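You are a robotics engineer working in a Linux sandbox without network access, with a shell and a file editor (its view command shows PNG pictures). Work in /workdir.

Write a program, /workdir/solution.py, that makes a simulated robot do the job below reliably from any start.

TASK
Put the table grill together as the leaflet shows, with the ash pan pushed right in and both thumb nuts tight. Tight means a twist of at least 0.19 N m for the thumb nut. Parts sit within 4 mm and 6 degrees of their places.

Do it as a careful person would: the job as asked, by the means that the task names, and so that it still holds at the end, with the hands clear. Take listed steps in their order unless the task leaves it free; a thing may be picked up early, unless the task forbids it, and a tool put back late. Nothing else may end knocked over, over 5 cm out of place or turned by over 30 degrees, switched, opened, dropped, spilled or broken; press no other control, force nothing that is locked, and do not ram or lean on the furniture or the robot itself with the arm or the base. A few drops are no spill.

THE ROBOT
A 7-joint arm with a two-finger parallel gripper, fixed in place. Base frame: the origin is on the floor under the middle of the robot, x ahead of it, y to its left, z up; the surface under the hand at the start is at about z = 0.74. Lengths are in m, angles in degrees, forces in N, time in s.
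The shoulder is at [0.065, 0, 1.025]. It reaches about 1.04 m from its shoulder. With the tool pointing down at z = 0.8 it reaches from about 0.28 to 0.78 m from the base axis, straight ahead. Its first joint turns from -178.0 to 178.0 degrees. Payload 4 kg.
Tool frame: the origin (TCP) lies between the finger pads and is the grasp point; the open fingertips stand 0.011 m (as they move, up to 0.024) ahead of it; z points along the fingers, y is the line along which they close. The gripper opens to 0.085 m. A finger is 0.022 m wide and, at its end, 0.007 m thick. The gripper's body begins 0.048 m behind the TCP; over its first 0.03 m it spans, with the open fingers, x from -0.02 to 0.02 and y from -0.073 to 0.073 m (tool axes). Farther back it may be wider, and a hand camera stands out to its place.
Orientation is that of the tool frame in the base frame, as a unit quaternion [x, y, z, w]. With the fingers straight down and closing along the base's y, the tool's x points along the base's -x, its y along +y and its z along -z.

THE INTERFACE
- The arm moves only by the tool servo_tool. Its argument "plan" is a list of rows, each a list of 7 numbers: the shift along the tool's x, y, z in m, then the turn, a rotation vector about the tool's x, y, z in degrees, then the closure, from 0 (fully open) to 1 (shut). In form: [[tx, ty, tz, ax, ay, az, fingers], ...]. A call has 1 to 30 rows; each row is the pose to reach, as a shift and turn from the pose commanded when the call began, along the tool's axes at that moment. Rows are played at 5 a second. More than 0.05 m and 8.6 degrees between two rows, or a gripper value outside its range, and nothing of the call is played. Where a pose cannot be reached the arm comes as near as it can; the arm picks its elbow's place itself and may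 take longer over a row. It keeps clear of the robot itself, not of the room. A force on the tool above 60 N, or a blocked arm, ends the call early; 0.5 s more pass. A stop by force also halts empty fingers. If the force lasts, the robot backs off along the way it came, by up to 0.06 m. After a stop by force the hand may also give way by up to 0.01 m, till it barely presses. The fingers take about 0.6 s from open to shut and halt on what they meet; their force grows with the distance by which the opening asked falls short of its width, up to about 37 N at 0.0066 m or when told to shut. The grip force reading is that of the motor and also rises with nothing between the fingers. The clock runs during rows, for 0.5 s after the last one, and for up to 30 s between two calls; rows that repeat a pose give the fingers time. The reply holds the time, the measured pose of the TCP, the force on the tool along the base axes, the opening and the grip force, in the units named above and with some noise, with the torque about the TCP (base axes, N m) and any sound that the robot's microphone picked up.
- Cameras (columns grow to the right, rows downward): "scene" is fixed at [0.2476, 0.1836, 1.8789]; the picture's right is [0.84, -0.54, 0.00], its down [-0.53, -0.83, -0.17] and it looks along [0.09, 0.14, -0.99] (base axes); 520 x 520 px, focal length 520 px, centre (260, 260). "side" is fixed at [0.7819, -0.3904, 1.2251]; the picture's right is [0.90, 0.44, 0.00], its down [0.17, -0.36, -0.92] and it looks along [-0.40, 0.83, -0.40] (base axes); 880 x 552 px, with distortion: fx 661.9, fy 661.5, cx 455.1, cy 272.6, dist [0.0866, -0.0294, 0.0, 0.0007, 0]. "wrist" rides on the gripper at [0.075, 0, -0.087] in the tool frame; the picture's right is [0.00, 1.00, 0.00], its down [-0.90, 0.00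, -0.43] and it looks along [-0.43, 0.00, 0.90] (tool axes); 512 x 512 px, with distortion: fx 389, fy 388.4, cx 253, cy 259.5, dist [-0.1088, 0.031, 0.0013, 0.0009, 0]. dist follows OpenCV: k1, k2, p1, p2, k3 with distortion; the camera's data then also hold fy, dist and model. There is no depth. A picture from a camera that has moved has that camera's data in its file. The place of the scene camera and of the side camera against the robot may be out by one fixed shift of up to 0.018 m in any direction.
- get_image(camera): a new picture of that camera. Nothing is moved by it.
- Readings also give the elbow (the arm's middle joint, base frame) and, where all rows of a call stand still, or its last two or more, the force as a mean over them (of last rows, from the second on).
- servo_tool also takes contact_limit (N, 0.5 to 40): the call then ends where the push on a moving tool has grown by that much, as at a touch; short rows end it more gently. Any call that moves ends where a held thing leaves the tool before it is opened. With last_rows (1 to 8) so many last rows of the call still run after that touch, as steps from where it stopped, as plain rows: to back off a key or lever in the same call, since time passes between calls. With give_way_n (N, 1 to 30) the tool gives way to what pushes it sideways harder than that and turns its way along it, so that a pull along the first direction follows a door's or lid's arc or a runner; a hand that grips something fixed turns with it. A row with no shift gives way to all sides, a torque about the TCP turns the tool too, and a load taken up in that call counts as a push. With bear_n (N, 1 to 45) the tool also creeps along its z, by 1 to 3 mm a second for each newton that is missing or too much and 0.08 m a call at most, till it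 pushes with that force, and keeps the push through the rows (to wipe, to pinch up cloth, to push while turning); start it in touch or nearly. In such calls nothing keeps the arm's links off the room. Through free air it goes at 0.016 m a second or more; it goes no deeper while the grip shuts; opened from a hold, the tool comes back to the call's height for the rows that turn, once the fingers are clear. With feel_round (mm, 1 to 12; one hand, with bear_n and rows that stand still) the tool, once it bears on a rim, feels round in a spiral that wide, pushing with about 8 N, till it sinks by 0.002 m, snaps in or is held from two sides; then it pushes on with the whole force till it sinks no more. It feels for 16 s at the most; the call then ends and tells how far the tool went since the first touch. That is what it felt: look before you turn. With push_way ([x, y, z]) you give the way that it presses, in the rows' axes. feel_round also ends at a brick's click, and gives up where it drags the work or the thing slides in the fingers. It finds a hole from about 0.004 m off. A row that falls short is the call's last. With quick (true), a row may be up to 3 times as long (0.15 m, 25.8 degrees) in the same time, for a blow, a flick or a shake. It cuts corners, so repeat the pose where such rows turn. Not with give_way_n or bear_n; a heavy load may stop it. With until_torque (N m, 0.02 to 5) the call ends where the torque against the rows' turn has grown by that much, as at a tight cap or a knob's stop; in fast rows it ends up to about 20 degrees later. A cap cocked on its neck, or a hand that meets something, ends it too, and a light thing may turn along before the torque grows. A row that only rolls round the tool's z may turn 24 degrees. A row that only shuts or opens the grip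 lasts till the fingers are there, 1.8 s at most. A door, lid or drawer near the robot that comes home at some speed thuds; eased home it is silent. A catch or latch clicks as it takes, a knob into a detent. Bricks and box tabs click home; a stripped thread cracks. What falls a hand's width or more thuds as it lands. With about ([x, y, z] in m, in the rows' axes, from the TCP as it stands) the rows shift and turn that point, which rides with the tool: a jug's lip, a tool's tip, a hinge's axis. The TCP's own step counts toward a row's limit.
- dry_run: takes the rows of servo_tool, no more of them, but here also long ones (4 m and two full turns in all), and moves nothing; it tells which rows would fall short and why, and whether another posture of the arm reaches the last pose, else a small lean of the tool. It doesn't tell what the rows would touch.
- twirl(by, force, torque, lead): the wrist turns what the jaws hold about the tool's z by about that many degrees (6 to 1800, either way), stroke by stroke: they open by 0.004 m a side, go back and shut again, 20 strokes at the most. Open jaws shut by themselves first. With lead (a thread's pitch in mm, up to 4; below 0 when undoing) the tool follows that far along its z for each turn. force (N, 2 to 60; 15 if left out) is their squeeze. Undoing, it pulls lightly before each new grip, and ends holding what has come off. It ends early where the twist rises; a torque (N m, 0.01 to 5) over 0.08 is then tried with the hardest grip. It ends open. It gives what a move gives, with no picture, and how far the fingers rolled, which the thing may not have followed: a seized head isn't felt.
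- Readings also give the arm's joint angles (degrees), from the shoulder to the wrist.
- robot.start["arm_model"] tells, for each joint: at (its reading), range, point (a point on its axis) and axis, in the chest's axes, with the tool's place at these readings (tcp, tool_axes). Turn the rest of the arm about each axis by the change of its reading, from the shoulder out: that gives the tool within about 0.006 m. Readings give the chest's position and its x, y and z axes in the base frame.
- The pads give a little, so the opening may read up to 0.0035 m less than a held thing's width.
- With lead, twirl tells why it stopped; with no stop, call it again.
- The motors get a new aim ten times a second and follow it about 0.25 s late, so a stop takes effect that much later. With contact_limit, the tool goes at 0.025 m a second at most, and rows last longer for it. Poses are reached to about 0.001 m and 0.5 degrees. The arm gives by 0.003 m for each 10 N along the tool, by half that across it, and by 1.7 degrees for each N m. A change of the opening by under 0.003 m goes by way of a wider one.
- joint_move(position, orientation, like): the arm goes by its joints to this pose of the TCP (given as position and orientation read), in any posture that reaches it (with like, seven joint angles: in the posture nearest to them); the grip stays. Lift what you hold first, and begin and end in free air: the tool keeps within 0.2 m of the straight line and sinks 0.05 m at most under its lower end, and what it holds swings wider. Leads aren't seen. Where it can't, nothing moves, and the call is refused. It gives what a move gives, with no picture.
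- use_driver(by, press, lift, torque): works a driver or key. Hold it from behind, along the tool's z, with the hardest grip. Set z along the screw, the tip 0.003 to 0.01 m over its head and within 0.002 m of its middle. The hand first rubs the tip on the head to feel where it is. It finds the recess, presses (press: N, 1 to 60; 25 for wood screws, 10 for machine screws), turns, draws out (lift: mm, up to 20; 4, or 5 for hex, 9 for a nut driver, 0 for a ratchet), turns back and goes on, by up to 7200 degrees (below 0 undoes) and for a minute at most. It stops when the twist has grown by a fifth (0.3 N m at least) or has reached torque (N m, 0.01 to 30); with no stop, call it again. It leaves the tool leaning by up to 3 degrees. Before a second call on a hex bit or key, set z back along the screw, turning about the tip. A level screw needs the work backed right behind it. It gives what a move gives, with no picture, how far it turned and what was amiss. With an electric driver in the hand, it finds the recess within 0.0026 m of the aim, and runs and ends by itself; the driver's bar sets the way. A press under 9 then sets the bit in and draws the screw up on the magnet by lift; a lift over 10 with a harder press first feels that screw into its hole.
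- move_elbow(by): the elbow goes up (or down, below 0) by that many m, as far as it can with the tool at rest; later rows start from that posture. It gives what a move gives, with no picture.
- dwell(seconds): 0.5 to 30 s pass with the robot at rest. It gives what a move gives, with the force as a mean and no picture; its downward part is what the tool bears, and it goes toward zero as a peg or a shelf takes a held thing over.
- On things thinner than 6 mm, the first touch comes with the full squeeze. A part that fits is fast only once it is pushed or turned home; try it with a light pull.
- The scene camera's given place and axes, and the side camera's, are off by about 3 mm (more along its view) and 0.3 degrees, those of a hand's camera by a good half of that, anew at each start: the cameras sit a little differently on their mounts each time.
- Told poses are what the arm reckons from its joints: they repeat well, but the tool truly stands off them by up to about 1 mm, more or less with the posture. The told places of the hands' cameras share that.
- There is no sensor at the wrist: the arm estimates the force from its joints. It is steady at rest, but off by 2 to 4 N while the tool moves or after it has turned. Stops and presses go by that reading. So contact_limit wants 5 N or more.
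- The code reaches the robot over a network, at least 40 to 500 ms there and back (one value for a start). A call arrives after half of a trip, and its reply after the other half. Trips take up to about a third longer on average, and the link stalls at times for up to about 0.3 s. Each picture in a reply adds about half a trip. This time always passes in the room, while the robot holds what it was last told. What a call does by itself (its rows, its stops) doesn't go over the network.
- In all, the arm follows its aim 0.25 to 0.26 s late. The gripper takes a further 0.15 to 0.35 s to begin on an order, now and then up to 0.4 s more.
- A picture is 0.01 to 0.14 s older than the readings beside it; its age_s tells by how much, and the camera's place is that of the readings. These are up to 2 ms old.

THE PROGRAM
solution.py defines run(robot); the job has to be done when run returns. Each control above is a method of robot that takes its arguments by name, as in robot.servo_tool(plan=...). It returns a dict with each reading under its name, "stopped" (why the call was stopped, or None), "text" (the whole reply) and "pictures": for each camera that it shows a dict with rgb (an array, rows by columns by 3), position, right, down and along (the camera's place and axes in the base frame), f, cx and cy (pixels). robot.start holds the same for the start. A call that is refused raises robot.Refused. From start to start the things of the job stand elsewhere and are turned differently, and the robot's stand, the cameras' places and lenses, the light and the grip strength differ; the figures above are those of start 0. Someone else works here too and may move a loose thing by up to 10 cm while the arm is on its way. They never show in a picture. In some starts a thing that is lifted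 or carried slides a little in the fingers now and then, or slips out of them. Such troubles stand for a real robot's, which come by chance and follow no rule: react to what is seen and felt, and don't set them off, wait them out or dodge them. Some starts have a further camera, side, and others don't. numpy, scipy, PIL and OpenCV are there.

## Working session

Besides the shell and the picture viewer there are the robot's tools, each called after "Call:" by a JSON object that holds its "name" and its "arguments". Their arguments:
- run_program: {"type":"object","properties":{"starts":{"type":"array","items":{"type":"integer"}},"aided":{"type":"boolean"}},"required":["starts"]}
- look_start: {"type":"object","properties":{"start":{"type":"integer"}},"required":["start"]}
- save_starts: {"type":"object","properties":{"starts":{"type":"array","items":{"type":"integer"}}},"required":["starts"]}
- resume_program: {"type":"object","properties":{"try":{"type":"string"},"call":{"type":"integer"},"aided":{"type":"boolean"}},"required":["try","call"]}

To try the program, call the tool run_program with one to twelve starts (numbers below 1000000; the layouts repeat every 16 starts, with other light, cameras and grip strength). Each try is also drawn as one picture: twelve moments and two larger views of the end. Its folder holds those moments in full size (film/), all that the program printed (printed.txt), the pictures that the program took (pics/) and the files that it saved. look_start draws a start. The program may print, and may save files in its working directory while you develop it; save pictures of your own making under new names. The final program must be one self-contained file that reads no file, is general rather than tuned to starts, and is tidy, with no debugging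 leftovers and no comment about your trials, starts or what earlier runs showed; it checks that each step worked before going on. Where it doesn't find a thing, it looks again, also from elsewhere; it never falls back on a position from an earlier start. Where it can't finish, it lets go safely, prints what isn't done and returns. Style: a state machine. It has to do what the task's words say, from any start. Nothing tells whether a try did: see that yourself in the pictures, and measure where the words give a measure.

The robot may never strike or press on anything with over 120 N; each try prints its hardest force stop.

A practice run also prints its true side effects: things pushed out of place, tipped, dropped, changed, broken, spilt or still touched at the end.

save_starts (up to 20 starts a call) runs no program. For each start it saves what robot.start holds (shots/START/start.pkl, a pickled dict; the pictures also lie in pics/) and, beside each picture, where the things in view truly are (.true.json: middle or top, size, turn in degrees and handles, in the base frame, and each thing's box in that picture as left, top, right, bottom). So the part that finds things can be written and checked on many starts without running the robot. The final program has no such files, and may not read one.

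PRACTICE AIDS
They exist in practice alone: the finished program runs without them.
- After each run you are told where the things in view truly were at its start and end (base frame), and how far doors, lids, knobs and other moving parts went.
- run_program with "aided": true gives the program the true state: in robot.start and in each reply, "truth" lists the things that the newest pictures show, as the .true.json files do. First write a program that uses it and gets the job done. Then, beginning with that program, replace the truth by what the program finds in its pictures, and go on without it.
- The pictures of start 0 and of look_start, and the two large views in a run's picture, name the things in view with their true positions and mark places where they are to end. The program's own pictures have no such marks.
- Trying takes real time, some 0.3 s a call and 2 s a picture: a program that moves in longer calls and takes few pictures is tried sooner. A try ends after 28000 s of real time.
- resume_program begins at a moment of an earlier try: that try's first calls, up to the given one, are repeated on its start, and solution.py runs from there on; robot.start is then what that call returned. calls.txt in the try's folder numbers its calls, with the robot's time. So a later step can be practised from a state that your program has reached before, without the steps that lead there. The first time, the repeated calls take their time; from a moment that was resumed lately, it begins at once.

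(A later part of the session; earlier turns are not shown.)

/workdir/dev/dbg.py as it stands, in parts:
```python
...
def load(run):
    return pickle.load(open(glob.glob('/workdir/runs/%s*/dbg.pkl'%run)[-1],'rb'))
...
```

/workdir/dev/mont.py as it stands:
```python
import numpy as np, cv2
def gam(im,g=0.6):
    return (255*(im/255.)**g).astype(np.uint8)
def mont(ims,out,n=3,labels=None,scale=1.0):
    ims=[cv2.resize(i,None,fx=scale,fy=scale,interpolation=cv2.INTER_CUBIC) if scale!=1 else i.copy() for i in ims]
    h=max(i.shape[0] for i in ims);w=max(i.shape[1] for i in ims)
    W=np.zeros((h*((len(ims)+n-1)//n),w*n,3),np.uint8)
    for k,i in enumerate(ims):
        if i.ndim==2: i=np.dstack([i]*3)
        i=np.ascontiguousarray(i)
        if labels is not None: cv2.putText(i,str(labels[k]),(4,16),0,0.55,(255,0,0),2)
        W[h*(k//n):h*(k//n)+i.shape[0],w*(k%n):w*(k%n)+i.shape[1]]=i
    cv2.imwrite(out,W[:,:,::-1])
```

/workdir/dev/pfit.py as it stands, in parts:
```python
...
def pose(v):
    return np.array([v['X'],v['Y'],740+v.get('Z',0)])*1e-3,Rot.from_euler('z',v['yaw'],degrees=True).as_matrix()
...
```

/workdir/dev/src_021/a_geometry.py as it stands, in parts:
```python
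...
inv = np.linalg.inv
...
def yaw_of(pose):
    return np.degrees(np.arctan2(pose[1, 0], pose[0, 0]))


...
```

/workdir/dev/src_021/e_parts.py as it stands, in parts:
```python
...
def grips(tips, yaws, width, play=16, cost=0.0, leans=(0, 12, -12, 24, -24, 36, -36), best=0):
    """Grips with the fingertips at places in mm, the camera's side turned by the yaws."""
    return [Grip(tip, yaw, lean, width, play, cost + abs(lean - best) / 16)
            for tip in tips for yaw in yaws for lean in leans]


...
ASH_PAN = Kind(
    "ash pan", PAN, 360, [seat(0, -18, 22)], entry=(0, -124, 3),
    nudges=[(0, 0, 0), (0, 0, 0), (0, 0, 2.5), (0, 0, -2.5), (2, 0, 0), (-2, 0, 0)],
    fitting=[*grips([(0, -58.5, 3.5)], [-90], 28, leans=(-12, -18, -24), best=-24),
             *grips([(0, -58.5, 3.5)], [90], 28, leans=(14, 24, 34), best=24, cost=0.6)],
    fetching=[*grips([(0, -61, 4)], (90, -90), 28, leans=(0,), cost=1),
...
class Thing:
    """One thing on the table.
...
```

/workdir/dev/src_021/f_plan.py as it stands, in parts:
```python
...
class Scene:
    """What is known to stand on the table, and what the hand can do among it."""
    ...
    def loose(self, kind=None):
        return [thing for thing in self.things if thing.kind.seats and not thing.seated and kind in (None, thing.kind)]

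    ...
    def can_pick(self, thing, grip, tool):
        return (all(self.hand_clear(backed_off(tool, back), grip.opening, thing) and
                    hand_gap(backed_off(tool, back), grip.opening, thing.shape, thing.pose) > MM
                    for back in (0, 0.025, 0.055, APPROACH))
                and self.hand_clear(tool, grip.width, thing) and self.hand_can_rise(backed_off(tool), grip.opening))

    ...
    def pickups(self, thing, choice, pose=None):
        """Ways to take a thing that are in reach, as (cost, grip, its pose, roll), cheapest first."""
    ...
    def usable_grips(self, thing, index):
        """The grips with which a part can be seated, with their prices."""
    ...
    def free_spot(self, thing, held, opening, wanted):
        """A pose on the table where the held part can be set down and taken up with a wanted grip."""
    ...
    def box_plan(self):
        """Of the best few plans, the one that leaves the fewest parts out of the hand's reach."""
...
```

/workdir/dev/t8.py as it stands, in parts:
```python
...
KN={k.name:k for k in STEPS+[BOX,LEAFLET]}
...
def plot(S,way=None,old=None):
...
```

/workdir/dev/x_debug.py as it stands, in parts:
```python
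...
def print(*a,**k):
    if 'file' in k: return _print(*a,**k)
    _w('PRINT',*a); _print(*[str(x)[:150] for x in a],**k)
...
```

View /workdir/runs/021_start80/film.png

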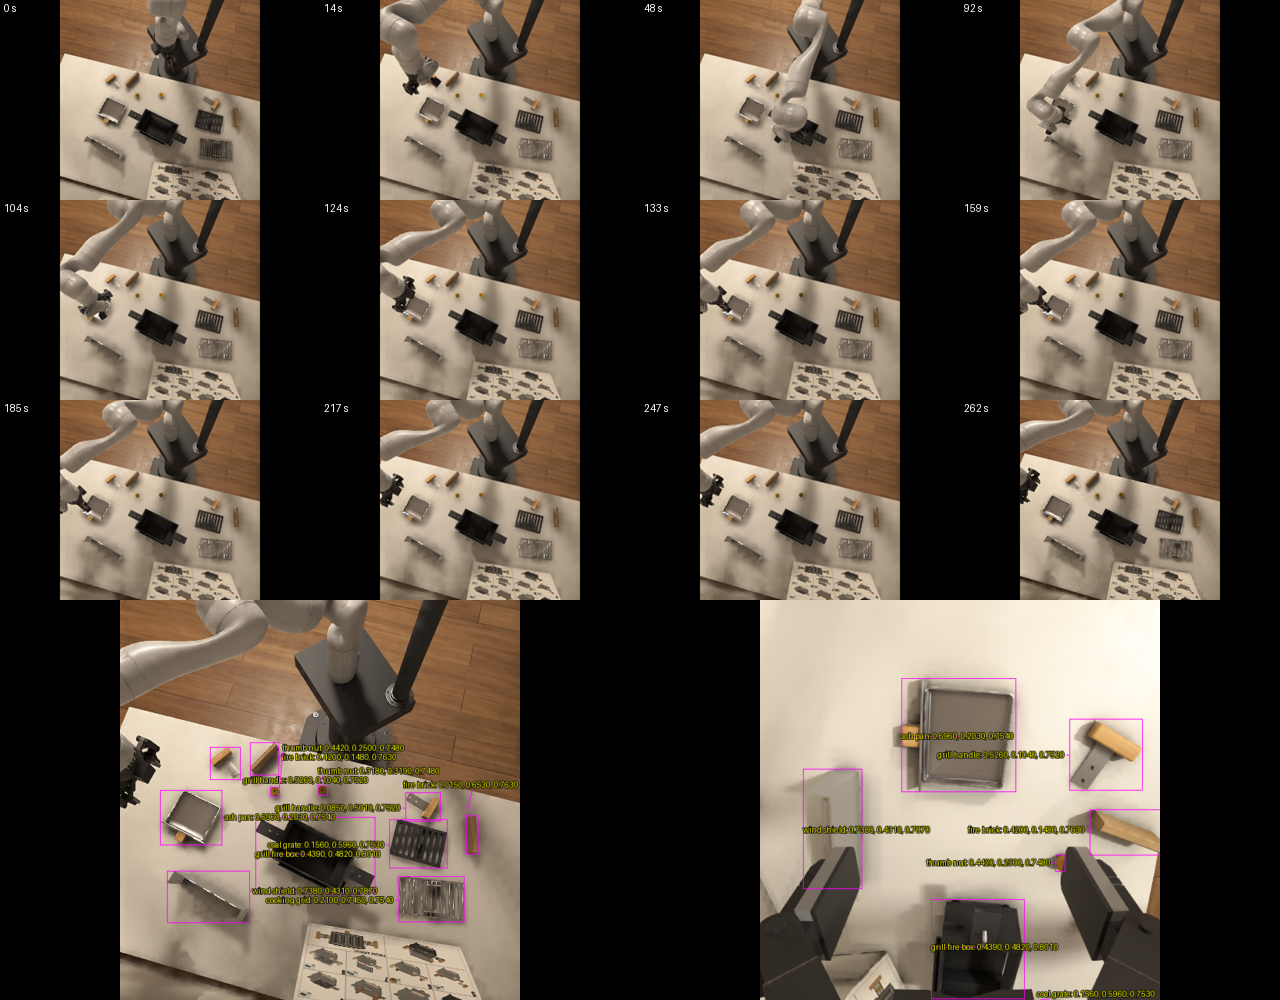

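```bash
cd /workdir/dev; cat src/e_parts.py
```

```text
# -------------------------------------------------------------------- the parts

class Grip:
    """A way to hold a part: the tool's pose in the part's frame, and how good it is."""

    def __init__(self, tip, yaw, lean, width, play, cost):
        self.width, self.opening = width * MM, min(width + play, 85) * MM
        self.tip = fingertip(self.width)
        lift = 0.008 * abs(np.sin(np.radians(lean)))
        self.pose = (shift(*np.array(tip) * MM) @ shift(z=lift) @ pointing_down(yaw)
                     @ turn("y", lean) @ shift(z=-self.tip))
        self.lean, self.cost = lean, cost

    def rolled(self, degrees):
        """The tool's pose, rolled about the fingertips; the part follows as they shut."""
        return self.pose @ shift(z=self.tip) @ turn("x", degrees) @ shift(z=-self.tip)

    def reframed(self, change):
        """The same grip, counted in another frame of the part."""
        grip = copy.copy(self)
        grip.pose = change @ self.pose
        return grip


def grips(tips, yaws, width, play=16, cost=0.0, leans=(0, 12, -12, 24, -24, 36, -36), best=0):
    """Grips with the fingertips at places in mm, the camera's side turned by the yaws."""
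    return [Grip(tip, yaw, lean, width, play, cost + abs(lean - best) / 16)
            for tip in tips for yaw in yaws for lean in leans]


def slanted(tips, yaw, width, leans=(45, 35, 55), cost=0.0):
    """Grips that point down and along a yaw, the camera above or below."""
    return [grip for side in (1, -1) for grip in grips(
        tips, [yaw + 90 - 90 * side], width, 20, cost, [side * lean for lean in leans], side * leans[0])]


def seat(x, y, z, yaw=0):
    return shift(x * MM, y * MM, z * MM) @ turn("z", yaw)


class Kind:
    """A kind of part: its shape, its seats in the fire box, and its grips.

    `turns` is the turn after which it looks the same, `entry` the way (in the
    box's frame) from its seat to where it is lined up, `short` how far above its
    seat the fingers must let go, `rests` how it may then lie in the seat,
    `nudges` the shifts in mm with which it is tried after each miss, `chance` what
    is taken off the merit of a shape that easily fits other things too, and `berth`
    how far the hand keeps from it in passing.
    """

    def __init__(self, name, shape, turns, seats=(), entry=(0, 0, 0), short=1, fitting=(), fetching=(),
                 rolls=(0,), rests=(np.eye(4),), chance=0.0, berth=4,
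                 nudges=((0, 0, 0), (0, 0, 0), (1, 0, 0), (-1, 0, 0), (0, 1, 0), (0, -1, 0))):
        self.name, self.shape, self.turns, self.seats, self.chance = name, shape, turns, seats, chance
        self.entry, self.short, self.berth = np.array(entry) * MM, short * MM, berth * MM
        self.fitting, self.grips, self.rests, self.nudges = list(fitting), [*fitting, *fetching], rests, nudges
        self.rolls = {grip: [roll for roll in rolls
                             if moved(grip.rolled(roll) @ inv(grip.pose), shape.corners)[..., 2].min() > -0.015]
                      for grip in self.grips}
        self.upright, self.lies, self.own_frame, self.becomes = self, [self], np.eye(4), None

    def toppled(self, tilt, turns, becomes, righting, fetching, **options):
        """Adds a way in which the part may lie; held by a righting grip, a quarter turn makes it what it `becomes`."""
        shape, own_frame = self.shape.laid(tilt)
        kind = Kind(self.name, shape, turns, fitting=righting, fetching=fetching, **options)
        kind.upright, kind.own_frame, kind.becomes = self, own_frame, becomes
        self.lies.append(kind)
        return kind

    def righted(self, held):
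        """The pose in the tool's frame of a toppled part, counted as it will stand after the quarter turn."""
        poses = [held @ self.own_frame @ turn("z", yaw) @ inv(self.becomes.own_frame)
                 for yaw in range(0, 360, self.upright.turns)]
        return min(poses, key=lambda pose: pose[2, 2])


BOX = Kind("fire box", FIRE_BOX, 360, berth=2, fetching=[
    *grips([(0, -57.5, 74)], (0, 180), 5, play=24, leans=(0,)),
    *grips([(0, 62, 74)], (0, 180), 14, play=22, leans=(0,), cost=0.3)])
ASH_PAN = Kind(
    "ash pan", PAN, 360, [seat(0, -18, 22)], entry=(0, -124, 3),
    nudges=[(0, 0, 0), (0, 0, 0), (0, 0, 2.5), (0, 0, -2.5), (2, 0, 0), (-2, 0, 0)],
    fitting=[*grips([(0, -58.5, 3.5)], [-90], 28, leans=(-12, -18, -24), best=-24),
             *grips([(0, -58.5, 3.5)], [90], 28, leans=(14, 24, 34), best=24, cost=0.6)],
    fetching=[*grips([(0, -61, 4)], (90, -90), 28, leans=(0,), cost=1),
              *grips([(0, 68.5, 4)], (0, 180), 3, play=22, cost=2.5, leans=(0, 20, -20)),
              *grips([(63, 0, 4), (-63, 0, 4)], (90, -90), 3, play=22, cost=2.5, leans=(0, 20, -20))])
FIRE_BRICK = Kind(
    "fire brick", BRICK, 180, [seat(87, 0, 50), seat(-87, 0, 50)], entry=(0, 0, 65), short=23,
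    fitting=grips([(0, 0, 34)], (90, -90), 14, leans=(0,)),
    fetching=grips([(0, y, 26) for y in (0, 20, -20)], (90, -90), 14, play=22, cost=1),
    rolls=(0, 8, -8, 16, -16))
COAL_GRATE = Kind(
    "coal grate", GRATE, 180, [seat(0, 0, 50)], entry=(0, 0, 66),
    fitting=grips([(0, 0, 10)], (90, -90), 8, leans=(0, 12, -12)),
    fetching=[*grips([(0, 0, 10)], (90, -90), 8, leans=(24, -24, 36, -36)),
              *grips([(0, 0, 10)], (0, 180), 40, cost=1)])
GRILL_HANDLE = Kind(
    "handle", HANDLE, 360, [seat(145, 0, 105), seat(-145, 0, 105, 180)], entry=(0, 0, 27), berth=9,
    rests=[shift(0.023) @ turn("y", tip) @ shift(-0.023) for tip in (0, 6.5, 12.5)],
    fitting=[*grips([(32, 0, 5.5)], [180], 70, leans=(0, 12, -12)),
             *grips([(32.2, 0, 6.5)], (90, -90), 21.5, cost=1.2, leans=(0, 12, -12))],
    fetching=[*grips([(32, 0, 5.5)], (0, 180), 70, cost=1), *grips([(32.2, 0, 6.5)], (90, -90), 21.5, cost=1)])
THUMB_NUT = Kind(
    "thumb nut", NUT, 30, [seat(132, 0, 109), seat(-132, 0, 109)], entry=(0, 0, 28), chance=0.15,
    fitting=grips([(0, 0, 7)], [0], 26, leans=(0,)),
    fetching=grips([(0, 0, 3)], [0], 26, leans=(12, -12, 24, -24, 36, -36, 48)))
WIND_SHIELD = Kind(
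    "wind shield", SHIELD, 360, [seat(0, 46.9, 75)], entry=(0, 0, 42),
    nudges=[(0, 0, 0), (0, 0, 0), (0, -1.5, 0), (0, 1.5, 0), (2, -0.5, 0), (-2, -0.5, 0), (0, -3, 0)],
    fitting=[Grip((side * x, 16.1, 65), 90 - 90 * side, lean, 3, 24, cost)
             for side in (1, -1) for x, lean, cost in ((25, -12, 0.0), (42, 0, 0.4), (25, 12, 2.0))],
    fetching=grips([(x, 16.1, 65) for x in (0, 42, -42)], (0, 180), 3, play=30, cost=1),
    rolls=(0, 8, -8, 16, -16, 22, -22))
COOKING_GRID = Kind(
    "cooking grid", GRID, 180, [seat(0, 0, 96)], entry=(0, 0, 22),
    fitting=[*grips([(0, -36.2, 8)], (0, 180), 4, leans=(0, 12, -12)),
             *grips([(0, -36.2, 8)], (90, -90), 40, cost=0.8, leans=(0, 12, -12))],
    fetching=grips([(0, -36.2, 8)], (90, -90), 40, cost=1))
BRICK_ON_END = FIRE_BRICK.toppled(
    turn("x", 90), 180, FIRE_BRICK, slanted([(0, -2, 58)], 90, 14),
    grips([(0, 0, 80)], (90, -90), 14, play=22, cost=1, leans=(0, 20, -20)), chance=0.03)
FIRE_BRICK.toppled(
    turn("y", 90), 180, BRICK_ON_END, slanted([(0, 6, 4)], -90, 46) + slanted([(0, -6, 4)], 90, 46),
    grips([(0, 0, 3.5)], (90, -90), 46, cost=1), chance=0.15)
HANDLE_ON_BACK = GRILL_HANDLE.toppled(
    turn("y", 90), 360, GRILL_HANDLE, slanted([(-1.5, 0, 5)], 180, 70),
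    grips([(-10, 0, 66)], (90, -90), 4, play=22, cost=1, leans=(0, 20, -20)), chance=0.05)
GRILL_HANDLE.toppled(
    turn("y", 180), 360, HANDLE_ON_BACK, slanted([(-32.5, 0, 5)], 180, 70),
    grips([(-32.3, 0, 5)], (0, 180), 70, cost=1), chance=0.05)
WIND_SHIELD.toppled(
    turn("x", -90), 180, WIND_SHIELD,
    slanted([(x, 0, 7.5) for x in (103.6, -103.6)], -90, 3)
    + slanted([(x, 22, 7.5) for x in (103.6, -103.6)], -90, 3, leans=(25, 15), cost=1),
    grips([(x, 0, 7.5) for x in (103.6, -103.6)], (90, -90), 3, play=22, cost=1),
    rolls=(0, 10, -10, 20, -20), chance=0.1)
NUT_ON_EDGE = THUMB_NUT.toppled(
    turn("x", 90), 360, THUMB_NUT, slanted([(0, -2, 4.5)], 90, 26, leans=(45, 55)),
    grips([(0, -3, 6)], (90, -90), 26, cost=1), chance=0.2)
THUMB_NUT.toppled(
    turn("x", 180), 30, NUT_ON_EDGE, slanted([(0, 3.5, 3.7)], 90, 26, leans=(45, 55)),
    grips([(0, 0, 3)], [0], 26, cost=1))
LETTING_GO = 7 * MM
STEPS = [ASH_PAN, FIRE_BRICK, COAL_GRATE, GRILL_HANDLE, THUMB_NUT, WIND_SHIELD, COOKING_GRID]

LEAFLET = Kind("leaflet", Shape([block("paper", 210, (0, 300), (-3, 0))], spacing=12), 360, berth=12)
LEAFLET_LEAN = turn("x", 62)


def leaflet_stencil():
    """The lower rows of the leaflet: ruled lines, dark drawings and blank paper."""
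    def row(height, spans, weight):
        points = [(u * MM, height * MM, 0) for span in spans for u in np.arange(*span, 8)]
        return grouped(moved(LEAFLET_LEAN, points), np.tile(weight, (len(points), 1)), 40)

    level, upright = (-0.3, 0, 0, 0), (0.3, 0, 0, 0)
    return [*row(8, [(-200, 200)], level), *row(97, [(-200, 200)], level),
            *row(48, [(-130, -68), (60, 145)], (0, 0, 0.5, 0)),
            *row(48, [(-200, -150), (-45, 10), (190, 205)], (0, 0, -0.5, -0.2)),
            *row(48, [(65, 140)], upright), *row(48, [(23, 24), (178, 179), (-58, -57)], (0, 0, 0, 0.3))]


class Thing:
    """One thing on the table.

    It is `seated` once it is in its place in the box, and `traced` while it lies
    untouched after a search for it; `burden` is the price of moving it.
    """

    def __init__(self, kind, pose):
        self.kind, self.pose = kind, pose
        self.seated, self.traced, self.burden = False, False, 3.0

    @property
    def shape(self):
        return self.kind.shape

    def twins(self, pose=None):
        """Its pose, and those in which it looks the same."""
        pose = self.pose if pose is None else pose
        return [pose @ turn("z", yaw) for yaw in range(0, 360, self.kind.turns)]

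    def equals(self, pose=None):
        """The twins that are as good as each other: a toppled part must get its old top back."""
        return self.twins(pose)[:1 if abs(self.kind.own_frame[2, 2]) < 0.5 else None]

    def found_at(self, kind, pose):
        """Takes the likeliest twin of a pose: the least turned, and a newly fallen top away from the old place."""
        def unlikeliness(twin):
            if kind is self.kind:
                return apart(twin, self.pose)[1]
            own = twin @ kind.own_frame
            turned = min(apart(own, old)[1] for old in Thing(kind.upright, self.pose @ self.kind.own_frame).twins())
            return turned - 20 * np.sign(own[:2, 2] @ (twin - self.pose)[:2, 3])

        self.pose, self.kind = min(Thing(kind, pose).twins(), key=unlikeliness), kind

    def footprint(self, pose=None, below=0.099):
        """Points round the outline, seen from above, of what lies below a height."""
        corners = moved(self.pose if pose is None else pose, self.shape.corners.reshape(-1, 3))
        return outline_of(corners[corners[:, 2] < corners[:, 2].min() + below, :2])


def outline_of(points):
    hull = cv2.convexHull(points.astype(np.float32))[:, 0]
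    return np.vstack([np.linspace(a, b, int(norm(b - a) / 0.02) + 1, endpoint=False)
                      for a, b in zip(hull, np.roll(hull, -1, 0))])


def depth_inside(outline, points):
    """How far points lie inside a convex outline; below zero outside it."""
    inward = unit(np.roll(outline, -1, 0) - outline)[:, ::-1] * [-1, 1]
    corners = norm(inward - np.roll(inward, 1, 0), axis=1) > 1e-3
    return functools.reduce(np.minimum, (points @ way - start @ way
                                         for start, way in zip(outline[corners], inward[corners])))


def overlap(first, second):
    """How deep two convex outlines reach into each other."""
    return max(depth_inside(a, np.vstack([b, b.mean(0)])).max() for a, b in ((first, second), (second, first)))


def placed(things):
    return [(thing.shape, thing.pose) for thing in things]


def gap(first, first_pose, second, second_pose, far=0.03):
    """About how far apart two shapes are, up to `far`; below zero if they overlap."""
    nearest = far
    for shape, other, relative in ((first, second, inv(first_pose) @ second_pose),
                                   (second, first, inv(second_pose) @ first_pose)):
        points = moved(relative, other.points)
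        corners = shape.corners.reshape(-1, 3)
        points = points[((points > corners.min(0) - far) & (points < corners.max(0) + far)).all(1)]
        if len(points):
            nearest = min(nearest, shape.distance(points).min())
    return nearest


LEAST_MERIT = 0.68
LEAST_QUALITY = 0.3


def fit_in_fingers(shape, guess, view, pads, play, blockers):
    """The likeliest fit of a held part: where it was, a little off, or slid far between the pads."""
    def fit(unsure, pitch=0, side=0, sunk=0):
        sinking = unit(pads[2, :3] * [-1, 0, -1]) * sunk * MM
        start = pads @ shift(*sinking) @ turn("y", pitch) @ shift(y=side * MM) @ inv(pads) @ guess
        return Match(shape, start, [view], unsure, pads, blockers)

    def likelihood(match):
        distance, angle = apart(pads, match.pose @ inv(guess) @ pads)
        change = 8 * distance + 0.006 * angle
        return match.quality * np.sqrt(min(1, match.count / max(matches[0].count, 1))) - change - min(3 * change, 0.07)

    steady = spread(0.4, 0.3, 0.4, min(play, 0.3), 0.5, min(play, 0.3))
    matches = [fit(steady), fit(spread(2.2, 0.3, 2.2, play, 3, min(play, 0.6)))]
    if max(match.quality for match in matches) < 0.65:
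        matches += [fit(steady, side=side) for side in (-0.6, 0.6) if play > 0.3]
        matches += [fit(steady * [1.5, 1, 2.5, 1, 3, 1], sunk=sunk) for sunk in (2.5, 5, 7.5, 10)]
    if max(match.quality for match in matches) < 0.5:
        matches += [fit(spread(5, 0.3, 5, play, 3, 0.2), pitch) for pitch in (-24, -12, 0, 12, 24)]
    return max(matches, key=likelihood)


def best_views(shape, pose, views, blockers):
    """The three views that show a thing best, and the largest share of it that one shows."""
    shares = np.array([view.sees(pose, shape.points, blockers).mean() for view in views])
    distances = np.array([norm(view.camera[:3, 3] - pose[:3, 3]) for view in views])
    return [views[k] for k in np.argsort(-shares / distances ** 2)[:3]], shares.max()


def find(kind, chart, others, count=1, near=None):
    """Fits of a kind of part to a chart, clear of other things, as (merit, match), best first.

    `near` is a pose that it is thought to have, and how far from it to look.
    """
    taken = [other.footprint(below=1 if other.kind is LEAFLET else 0.099)
             for other in others if other.kind is BOX or not other.seated]
    allowed = np.all([chart.off_floor, *(depth_inside(outline, chart.cells) < 0 for outline in taken)], axis=0)
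    if near:
        allowed = allowed & (norm(chart.cells - near[0][:2, 3], axis=2) < near[1])
    candidates = chart.search(stencil_of(kind.shape), count + 5, kind.turns, allowed)
    if near:
        candidates.append((0.4, on_table(*near[0][:2, 3], yaw_of(near[0]))))
    found, turned = [], max(3, 0.12 / kind.shape.corners[..., :2].max())
    for score, guess in candidates:
        if score < 0.25 or any(overlap(other, Thing(kind, guess).footprint()) > 0.006 for other in taken):
            continue
        views, shown = best_views(kind.shape, guess, chart.views, placed(others))
        fit = functools.partial(Match, kind.shape, views=views, blockers=placed(others))
        match = fit(guess, unsure=spread(4, 4, 0, 0, 0, turned))
        if match.quality < 0.55 and score > 0.4:
            match = max(match, fit(match.pose, unsure=spread(8, 8, 0, 0, 0, turned / 2)), key=lambda one: one.quality)
        found.append(((match.quality + 0.5 * score - kind.chance) * min(1, 0.5 + shown), match))
    kept = []
    for merit, match in sorted(found, key=lambda entry: -entry[0]):
        outline = Thing(kind, match.pose).footprint()
        if all(overlap(outline, Thing(kind, other.pose).footprint()) < 0.003 for _, other in kept):
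            kept.append((merit, match))
    return kept


def find_fallen(kind, chart, others, around, within):
    """Fits of a part that may rest on or against other things, as (merit, match)."""
    allowed = chart.off_floor & (norm(chart.cells - around, axis=2) < within)
    for other in others:
        if other.kind is BOX or other.kind is kind:
            allowed &= depth_inside(other.footprint(), chart.cells) < 0.005
    firm, found = placed(other for other in others if other.seated or other.kind is LEAFLET), []
    for (_, guess), wide in itertools.product(chart.search(stencil_of(kind.shape), 5, kind.turns, allowed), (0.6, 1.4)):
        views, shown = best_views(kind.shape, guess, chart.views, firm)
        score, pose = tumble(kind.shape, guess, views, firm, wide * spread(12, 12, 6, 14, 14, 8))
        match = Match(kind.shape, pose, views, spread(2, 2, 2, 2, 2, 1.5), blockers=firm)
        clashes = sum(0.5 if other.seated or other.kind.upright is kind.upright else 0.12 for other in others
                      if gap(kind.shape, match.pose, other.shape, other.pose) < -2.5 * MM)
        merit = (match.quality + 0.3 * score - kind.chance) * min(1, 0.5 + shown) - clashes
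        if match.pose[2, 2] > 0.5:
            found.append((merit - 0.08 - 0.1 * np.arccos(min(match.pose[2, 2], 1)), match))
    return found
```

```bash
cd /workdir/dev; cat t9.py | head -80; cat logs.py | head -40; cat src/d_arm.py
```

```text
import os
os.environ['OPENBLAS_NUM_THREADS']='1'; os.environ['OMP_NUM_THREADS']='1'
from t8 import *
cv2.setNumThreads(1)
class FakeArm: time=0; width=0; pose=shift(.3,.3,1.1)@pointing_down(45); roll=0
class R: Refused=KeyError
def perturb(S,rng,count,far=.1):
    for t in rng.permutation(S.loose())[:count]:
        for _ in range(50):
            P=on_table(*(t.pose[:2,3]+rng.uniform(0,far)*heading(rng.uniform(0,360))[:2]),yaw_of(t.pose)+rng.uniform(-40,40))
            o=t.footprint(P)
            if depth_inside(S.table,o).min()>0 and radius(P[:3,3])<max(.8,radius(t.pose[:3,3])) and all(depth_inside(x.footprint(below=1),o).max()<-.02 and depth_inside(o,x.footprint(below=1)).max()<-.02 for x in S.others(t)):
                t.pose=P; break
class Sim(Job):
    def __init__(s,S):
        s.robot,s.arm,s.scene=R,FakeArm(),S
        s.tasks=[(k,i) for k in STEPS for i in range(len(k.seats))]
        s.thing=s.grip=s.held=s.place=s.seat=s.wanted=s.origin=None; s.troubles=s.visits=s.misses=0; s.log=''; s.ok=False
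    def relied_on(s): return None
    last_checked=None
    def survey(s): return s.choose
    def fetch(s):
        _,s.grip,twin,roll=s.scene.pickup(s.thing,s.choice); s.held=inv(s.grip.pose); s.origin=s.thing.pose=twin; s.roll=roll; s.arm.pose=twin@s.grip.pose
        t=s.thing
        if os.environ.get('T') and len(t.kind.lies)>1 and not hasattr(t,'fell') and s.place is not None:
            t.fell=1; s.held=None; K=t.kind.lies[-1]
            for _ in range(200):
                sign=np.random.choice([0,180]) if t.kind is FIRE_BRICK else 0
                P=t.pose@turn('z',sign+np.random.normal(0,15))@shift(*np.random.normal(0,.015,2))@(shift(.028) if t.kind is FIRE_BRICK else shift(0,.06))
                o=Thing(K,P).footprint()
                if all(depth_inside(x.footprint(),o).max()<-.003 and depth_inside(o,x.footprint()).max()<-.003 for x in s.scene.others(t) if x.kind is BOX or not x.seated): break
            t.found_at(K,P); s.log+=' FELL(r%.2f)'%radius(P[:3,3]); return s.choose
        return s.line_up if s.place is not None else s.set_aside
    def travel(s,goal): s.arm.pose=goal
    def measure_held(s,*a): return False
    def look(s): pass
    def lower(s,*a): return 0
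    def let_go(s,*a):
        s.log+=' [%s l%d %.0fcm]'%(s.thing.kind.name[-4:]+str(s.thing.kind.upright.lies.index(s.thing.kind)),s.grip.lean,100*norm(s.thing.pose[:2,3]-s.origin[:2,3])); s.held=None
    def line_up(s):
        t=s.thing; t.pose=s.scene.box.pose@t.kind.seats[s.place]; t.seated=True; s.tasks.pop(0); s.held=None; s.log+=' '+t.kind.name[-4:][0]+('r%d'%s.roll if s.roll else ''); s.visits=0
        return s.choose
    def slide_box(s):
        w=s.scene.box_way; s.scene.slides+=1; s.log+=' BOX%s g%d'%(((w[-1]-w[0])*[100,100,1]).round().astype(int),BOX.grips.index(s.grip)); s.scene.box.pose=level_poses(w)[-1]@turn('z',np.random.normal(0,2))@shift(*np.random.normal(0,.002,2)); s.thing=s.scene.box
        return s.after_slide if hasattr(s,'after_slide') else s.arrange
    def recover(s): s.log+=' TROUBLE'; s.held=None; s.troubles+=3; return s.choose
    def finish(s): s.ok=True
    def give_up(s): s.log+=' GIVEUP'
def one(a):
    s,seed=a; S=scene_of(s); S.table=pickle.load(open('/tmp/table%d.pkl'%s,'rb')); np.random.seed(seed)
    if seed: perturb(S,np.random.default_rng(seed*100+s),10,.07)
    im=plot(S); t=time.time(); J=Sim(S); J.run()
    (not J.ok or 'TROUBLE' in J.log or J.log.count('BOX')>1 or J.log.count('[')>5 or os.environ.get('V')) and print(s,seed,'ok' if J.ok else 'FAIL','%.0fs'%(time.time()-t),J.log,flush=True); return J.ok,im,plot(S,S.box_way)
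if __name__=='__main__':
    from multiprocessing import Pool
    A=[(int(a.split(':')[0]),int(a.split(':')[1])) for a in sys.argv[1:] if ':' in a]+[(s,int(a)) for a in sys.argv[1:] if ':' not in a for s in range(16,32)]
    Rr=Pool(2).map(one,A,1); bad=[(a,r) for a,r in zip(A,Rr) if not r[0]][:6]
    if bad: mont([i for a,r in bad for i in r[1:]],'/tmp/m0.png',4,labels=[a for a,r in bad for i in (0,1)],scale=.75)
import pickle,glob
def survey(s):
    f=glob.glob('/workdir/runs/00[56]_start%d/log.pkl'%s)[0]
    return pickle.load(open(f,'rb'))
def truth(s):
    import json
    T={}
    for f in glob.glob('/workdir/shots/%d/pics/*.true.json'%(s%16)):
        j=json.load(open(f)); j=j if isinstance(j,list) else j.get('things',j)
        for t in j: T[(t['name'],tuple(t['centre']) if 'centre' in t else None)]=t
    return list(T.values())
# ---------------------------------------------------------------------- the arm

SHOULDER = np.array([0.065, 0.0, 1.025])
UPPER_ARM, FOREARM, HAND = 0.4208, 0.3143, 0.3095
FULL_OPENING = 0.0853
LONGEST_REACH = 0.722
PAD_WIDTH = 0.022


def wrist_of(pose):
    """The wrist's centre, counted from the shoulder."""
    return pose[..., :3, 3] - HAND * pose[..., :3, 2] - SHOULDER


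def bearing(point):
    return np.degrees(np.arctan2(point[1] - SHOULDER[1], point[0] - SHOULDER[0]))


def radius(point):
    return norm(point[:2] - SHOULDER[:2])


def posture(pose):
    """Reach, wrist bend and wrist roll (degrees) of tool poses, elbow upright."""
    wrist = wrist_of(pose)
    reach = norm(wrist, axis=-1)
    line = unit(wrist)
    rise = unit(np.array([0, 0, 1.0]) - line * line[..., 2:])
    foot = (UPPER_ARM ** 2 - FOREARM ** 2 + reach ** 2) / (2 * reach)
    height = np.sqrt(np.maximum(UPPER_ARM ** 2 - foot ** 2, 0))
    forearm = unit(wrist - line * foot[..., None] - rise * height[..., None])
    bend = np.arccos(np.clip((forearm * pose[..., :3, 2]).sum(-1), -1, 1))
    roll = np.arctan2((forearm * pose[..., :3, 1]).sum(-1),
                      (forearm * pose[..., :3, 0]).sum(-1))
    return reach, np.degrees(bend), np.degrees(roll)


def strain(pose):
    """0 for poses that the arm takes with ease, 1 at the end of its range."""
    reach, bend, roll = posture(pose)
    return np.maximum.reduce([(reach - 0.66) / (LONGEST_REACH - 0.66), (0.36 - reach) / 0.08,
                              (bend - 100) / 12, (30 - bend) / 18,
                              (np.abs(roll) - 140) / 28, np.zeros_like(reach)])


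def yaw_and_lean(pose):
    """Splits the tool's orientation into a turn about the vertical and a lean."""
    axis = np.cross([0, 0, -1.0], pose[:3, 2])
    lean = unit(axis) * np.arctan2(norm(axis), -pose[2, 2])
    return yaw_of(frame(Rotation.from_rotvec(-lean).as_matrix()) @ pose), lean


def within_reach(pose):
    """The pose, drawn towards the shoulder if the arm is too short for it."""
    wrist = wrist_of(pose)
    room = np.sqrt(max(LONGEST_REACH ** 2 - wrist[2] ** 2, 0))
    excess = max(norm(wrist[:2]) - room, 0)
    return shift(*(-excess * unit(wrist[:2]))) @ pose


def straight(start, goal):
    return [between(start, goal, share) for share in np.linspace(0, 1, 9)]


def swing(start, goal, roll, widest):
    """A way round the shoulder that does not wind the wrist past its stop."""
    ends = []
    for pose in (start, goal):
        yaw, lean = yaw_and_lean(pose)
        place = pose[:3, 3]
        wrist = bearing(wrist_of(pose) + SHOULDER)
        ends.append(np.r_[bearing(place), radius(place), place[2], wrist + wrap(yaw - wrist), lean])
    ends[0][3] += 360 * round((roll - ends[0][3] + ends[0][0]) / 360)
    way = []
    for share in np.linspace(0, 1, 25):
        angle, out, height, yaw, *lean = ends[0] + share * (ends[1] - ends[0])
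        out -= max(out - widest, 0) * min(1, 4 * share, 4 * (1 - share))
        place = np.r_[SHOULDER[:2] + out * heading(angle)[:2], height]
        pose = frame(Rotation.from_rotvec(lean).as_matrix(), place) @ pointing_down(yaw)
        way.append(within_reach(pose))
    return way


def paced(way, step, angle):
    """Rows along a way, at most step and angle apart, eased at both ends."""
    gaps = np.array([apart(a, b) for a, b in zip(way, way[1:])])
    marks = np.r_[0, np.cumsum(np.maximum(gaps[:, 0] / step, gaps[:, 1] / angle) + 1e-9)]
    for count in range(1, 300):
        pace = np.minimum(1, 0.4 * np.minimum(np.arange(count) + 1, count - np.arange(count)))
        if pace.sum() >= marks[-1]:
            break
    places = np.interp(np.cumsum(pace) / pace.sum() * marks[-1], marks, np.arange(len(way)))
    return [between(way[k], way[k + 1], place - k)
            for place, k in zip(places, np.minimum(places.astype(int), len(way) - 2))]


def closure_for(width):
    return float(np.clip(1 - width / FULL_OPENING, 0, 1))


class Arm:
    """Moves the tool in base coordinates and keeps the latest readings."""

    def __init__(self, robot):
        self.robot = robot
        self.closure = 0.0
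        self.note(robot.start)

    def note(self, reply):
        self.pose = frame(Rotation.from_quat(reply["orientation"]).as_matrix(), reply["position"])
        self.width, self.torque, self.time = reply["width"], reply["wrist_torque"], reply["time_s"]
        self.swivel, self.roll = reply["joint angles"][2], reply["joint angles"][6]
        self.stopped = reply["stopped"]
        return reply

    def row(self, pose):
        step = untwist(inv(self.pose) @ pose)
        return [float(value) for value in (*step[:3], *np.degrees(step[3:]), self.closure)]

    def play(self, poses, **options):
        """Runs through the poses; tells whether it got to the end."""
        for first in range(0, len(poses), 30):
            plan = [self.row(pose) for pose in poses[first:first + 30]]
            self.note(self.robot.servo_tool(plan=plan, **options))
            if self.stopped:
                return False
        return True

    def follow(self, legs, step=0.04, angle=7.5):
        rows = [pose for way in legs for pose in paced(way, step, angle)]
        if not self.play(rows + rows[-1:]):
            raise Trouble(f"the arm was stopped: {self.stopped}")

    def go(self, goal, step=0.03, angle=6.0):
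        self.follow([straight(self.pose, goal)], step, angle)

    def draw_back(self, goal):
        """Goes towards a pose clear of the work, but not up to where the arm meets the robot's head."""
        self.go(within_reach(raised(goal, min(TABLE + 0.32 - goal[2, 3], 0))), 0.02)

    def settle(self, goal, tolerance=0.5 * MM):
        """Takes out what is left between the tool and a pose in free air."""
        for _ in range(3):
            distance, angle = apart(self.pose, goal)
            if distance < tolerance and angle < 0.35:
                return
            self.go(goal, 0.015, 3.0)
        if apart(self.pose, goal)[0] > 4 * MM:
            raise Trouble("the arm does not reach its pose")

    def feel(self, goal, limit=6.0, step=2.5 * MM):
        """Moves slowly until a touch; tells whether the way was free."""
        distance, angle = apart(self.pose, goal)
        count = int(np.ceil(max(distance / step, angle / 2, 1)))
        rows = [between(self.pose, goal, k / count) for k in range(1, count + 1)]
        return self.play(rows, contact_limit=limit)

    def open_to(self, width):
        self.closure = closure_for(width)
        self.play([self.pose])

    def twist_in_fingers(self, thickness):
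        """By how many degrees about the vertical a gripped wall has pried the fingers apart."""
        angle = np.arctan2(self.width, PAD_WIDTH) - np.arcsin(thickness / np.hypot(self.width, PAD_WIDTH))
        return np.sign(self.torque[2]) * max(np.degrees(angle), 0)

    def raise_elbow(self):
        """Keeps the elbow upright, as the planning takes it to be."""
        if abs(self.swivel) > 30:
            self.note(self.robot.move_elbow(by=0.2))
```

```bash
cd /workdir/dev; cat t8.py | head -40; sed -n 1,40p dbg.py; cat lib.py | head -20
```

```text
from t6 import *
KN={k.name:k for k in STEPS+[BOX,LEAFLET]}
def scene_of(s):
    S=Scene(); S.things=[Thing(KN[n],P) for n,P in pickle.load(open('/tmp/things%d.pkl'%s,'rb'))]; S.box=S.things[0]; S.box.seated=True
    S.table=outline_of(np.vstack([t.footprint(below=.01 if t.kind is LEAFLET else .099) for t in S.things])); return S
def plot(S,way=None,old=None):
    im=np.full((420,560,3),255,np.uint8); b=bearing(S.box.pose[:3,3]) if old is None else old
    R=turn('z',90-b)[:2,:2]
    def px(p): q=(p-SHOULDER[:2])@R.T; return np.c_[280+q[:,0]*420,470-q[:,1]*420].astype(np.int32)
    cv2.polylines(im,[px(S.table)],True,(200,200,200)); cv2.circle(im,(280,470),int(.71*420),(200,200,255))
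    for t in S.things:
        for c in moved(t.pose,t.shape.corners): cv2.polylines(im,[px(cv2.convexHull(c[:,:2].astype(np.float32))[:,0])],True,(0,0,0))
    if way is not None:
        P=level_poses(way)[-1]
        for c in list(moved(P,FIRE_BOX.corners))+list(moved(P@seat(0,-142,0),PAN.corners)): cv2.polylines(im,[px(cv2.convexHull(c[:,:2].astype(np.float32))[:,0])],True,(255,0,0))
    return im
if __name__=='__main__':
  for k in []:
    for i in range(len(k.seats)): print(k.name,i,len(seatings(k,i)),'of',len(k.fitting)*360//k.turns,[(k.fitting.index(g),round(yaw_of(p))) for g,p in seatings(k,i)][:14])
  ims=[]
  for s in map(int,sys.argv[1:]):
    S=scene_of(s); t=time.time(); way,grip,bl=S.box_plan(); o='%d %.1fs move %s grip %s blockers %s |'%(s,time.time()-t,(way[-1]-way[0])*[100,100,1],BOX.grips.index(grip) if grip else None,[b.kind.name for b in bl])
    ims.append(plot(S,way)); S.box.pose=level_poses(way)[-1]
    for b in bl: b.pose=raised(b.pose,-1)
    for k in STEPS:
        for i in range(len(k.seats)):
            th=S.loose(k)[0]; pr=S.usable_grips(th,i)
            if th in bl: o+=' moved'
            elif not pr: o+=' NOSEAT(%s)'%k.name
            else:
                p=S.pickup(th,list(pr),pr)
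                if p: o+=' %s:%.1f%s'%(k.name[-4:],p[0],'r%d'%p[3] if p[3] else '')
                else:
                    p=S.pickup(th,k.grips)
                    if not p: o+=' NOPICK(%s r%.2f)'%(k.name,radius(th.pose[:3,3]))
                    else: 
                        sp=S.free_spot(th,inv(p[1].pose),p[1].opening,list(pr)); o+=' %s:STAGE(l%d r%d %s)'%(k.name[-4:],p[1].lean,p[3],'NOSPOT' if sp is None else '%.2f'%norm(sp[:2,3]-th.pose[:2,3]))
            th.seated=True; th.pose=S.box.pose@k.seats[i]
    print(o,round(time.time()-t),flush=True)
  mont(ims,'/tmp/m0.png',4,labels=sys.argv[1:],scale=.85)
from lib import *
SH={'box':FIRE_BOX,'pan':PAN,'brick':BRICK,'grate':GRATE,'handle':HANDLE,'nut':NUT,'shield':SHIELD,'grid':GRID}
SH.update(handleback=GRILL_HANDLE.lies[1].shape,handleflip=GRILL_HANDLE.lies[2].shape,nutedge=THUMB_NUT.lies[1].shape,nutflip=THUMB_NUT.lies[2].shape,brickend=FIRE_BRICK.lies[1].shape,brickflat=FIRE_BRICK.lies[2].shape,shieldflat=WIND_SHIELD.lies[1].shape)
def load(run):
    return pickle.load(open(glob.glob('/workdir/runs/%s*/dbg.pkl'%run)[-1],'rb'))
def view(D,i,err=None):
    p=dict(D['views'][i]); p['rgb']=cv2.imdecode(p['png'],1); return mkview(p,p['err'].copy() if err is None else err)
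def show(D,k,full=True,size=620,pose=None):
    m=D['matches'][k]; v=view(D,m['views'][0],m['err'])
    return draw(v,SH[m['shape']],m['pose'] if pose is None else pose,[(SH[a],b) for a,b in m['blockers']],size=size,full=full)
if __name__=='__main__':
    ims=[];lab=[]
    for a in sys.argv[1:]:
        if '_' in a: D=load(a); continue
        lab.append(a)
        ims.append(cv2.resize(gam(view(D,int(a[1:])).rgb,.7),(620,620),interpolation=cv2.INTER_CUBIC) if a[0]=='v' else show(D,int(a[1:]),False) if a[0]=='z' else show(D,int(a)))
    mont(ims,'/tmp/m0.png',3 if len(ims)!=4 else 2,labels=lab,scale=1 if len(ims)<7 else .8)
import sys,glob,pickle,time
sys.path.insert(0,'/workdir/dev')
for _f in sorted(glob.glob('/workdir/dev/src/*.py')): exec(compile(open(_f).read(),_f,'exec'))
from mont import *
from logs import *
np.set_printoptions(precision=2,suppress=True,linewidth=170)
def mkview(p,err):
    tool=p['tool'] if 'tool' in p else frame(p['R'],p['tcp'])
    if not isinstance(err,Optics): o=Optics(); o.mount_error=err; err=o
    v=View(p,tool,p.get('width',.0853),err); v.rgb=p['rgb']; return v
def draw(view,shape,pose,blockers=(),size=600,g=.7,pad=20,full=False):
    e=Edges(view,shape,pose,pose,blockers,2); U=e.pixels
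    if len(U)==0 or full: x0=y0=0;x1=y1=511
    else: x0,y0=np.clip(U.min(0)-pad,0,511).astype(int); x1,y1=np.clip(U.max(0)+pad,0,511).astype(int)
    s=size/max(x1-x0,y1-y0)
    im=cv2.resize(gam(view.rgb[y0:y1,x0:x1],g),None,fx=s,fy=s,interpolation=cv2.INTER_CUBIC)
    if len(U):
      o,c=e.nearest()
      for u,ee,ww in zip(U,o,c):
        q=((u-[x0,y0]+.5)*s-.5)*16; cv2.circle(im,(int(q[0]),int(q[1])),14,(0,255,0) if abs(ee)<.9 and ww>0.1 else (255,0,0),-1,cv2.LINE_AA,4)
```

```bash
cd /workdir/dev; cat > t28.py <<'E'
from t9 import *
D=pickle.load(open(glob.glob('/workdir/runs/021_start80/dbg.pkl')[0],'rb'))
S=Scene(); S.things=[Thing(KN[n],P) for n,P,s in D['things']]; S.box=S.things[0]; S.box.seated=True
S.table=pickle.load(open('/tmp/table16.pkl','rb'))
pan=S.loose(ASH_PAN)[0]; print(pan.pose[:3,3],yaw_of(pan.pose))
S.box_way,g,bl=S.box_plan(); print(S.box_way[-1]-S.box_way[0],g,bl)
W=S.usable_grips(pan,0); print([(g.lean,round(c,2)) for g,c in W.items()])
for c,g,tw,r in S.pickups(pan,ASH_PAN.grips): print(round(c,2),ASH_PAN.grips.index(g),g.lean,g.width,S.can_pick(pan,g,tw@g.pose), (lambda s:None if s is None else (s[:2,3],yaw_of(s)))(S.free_spot(pan,inv(g.pose),g.opening,list(W))))
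cv2.imwrite('/tmp/m0.png',plot(S))
E
time python3 t28.py
```

```text
[0.69 0.2  0.74] 124.05782762230585
[0. 0. 0.] None []
[(-12, np.float64(1.18)), (-24, np.float64(1.57)), (14, np.float64(1.2)), (24, np.float64(1.55))]
2.53 17 0 0.003 False (array([0.62, 0.22]), np.float64(40.0))
2.68 11 0 0.003 False (array([0.64, 0.27]), np.float64(-140.0))
2.77 8 0 0.003 False (array([0.62, 0.22]), np.float64(40.0))
2.83 23 0 0.003 False (array([0.62, 0.22]), np.float64(40.0))
3.56 20 0 0.003 False (array([0.62, 0.22]), np.float64(40.0))
3.85 24 20 0.003 False (array([0.62, 0.22]), np.float64(40.0))
3.88 13 -20 0.003 False (array([0.62, 0.22]), np.float64(-40.00000000000002))
3.95 10 -20 0.003 False (array([0.64, 0.27]), np.float64(-140.0))
4.0 12 20 0.003 False (array([0.64, 0.27]), np.float64(-140.0))
4.03 18 20 0.003 False (array([0.62, 0.22]), np.float64(40.0))
4.07 9 20 0.003 False (array([0.62, 0.22]), np.float64(-40.00000000000002))
4.11 22 -20 0.003 False (array([0.62, 0.22]), np.float64(40.0))
4.72 16 -20 0.003 False (array([0.62, 0.22]), np.float64(40.0))
real	0m7.918s
user	0m6.938s
sys	0m0.573s
```

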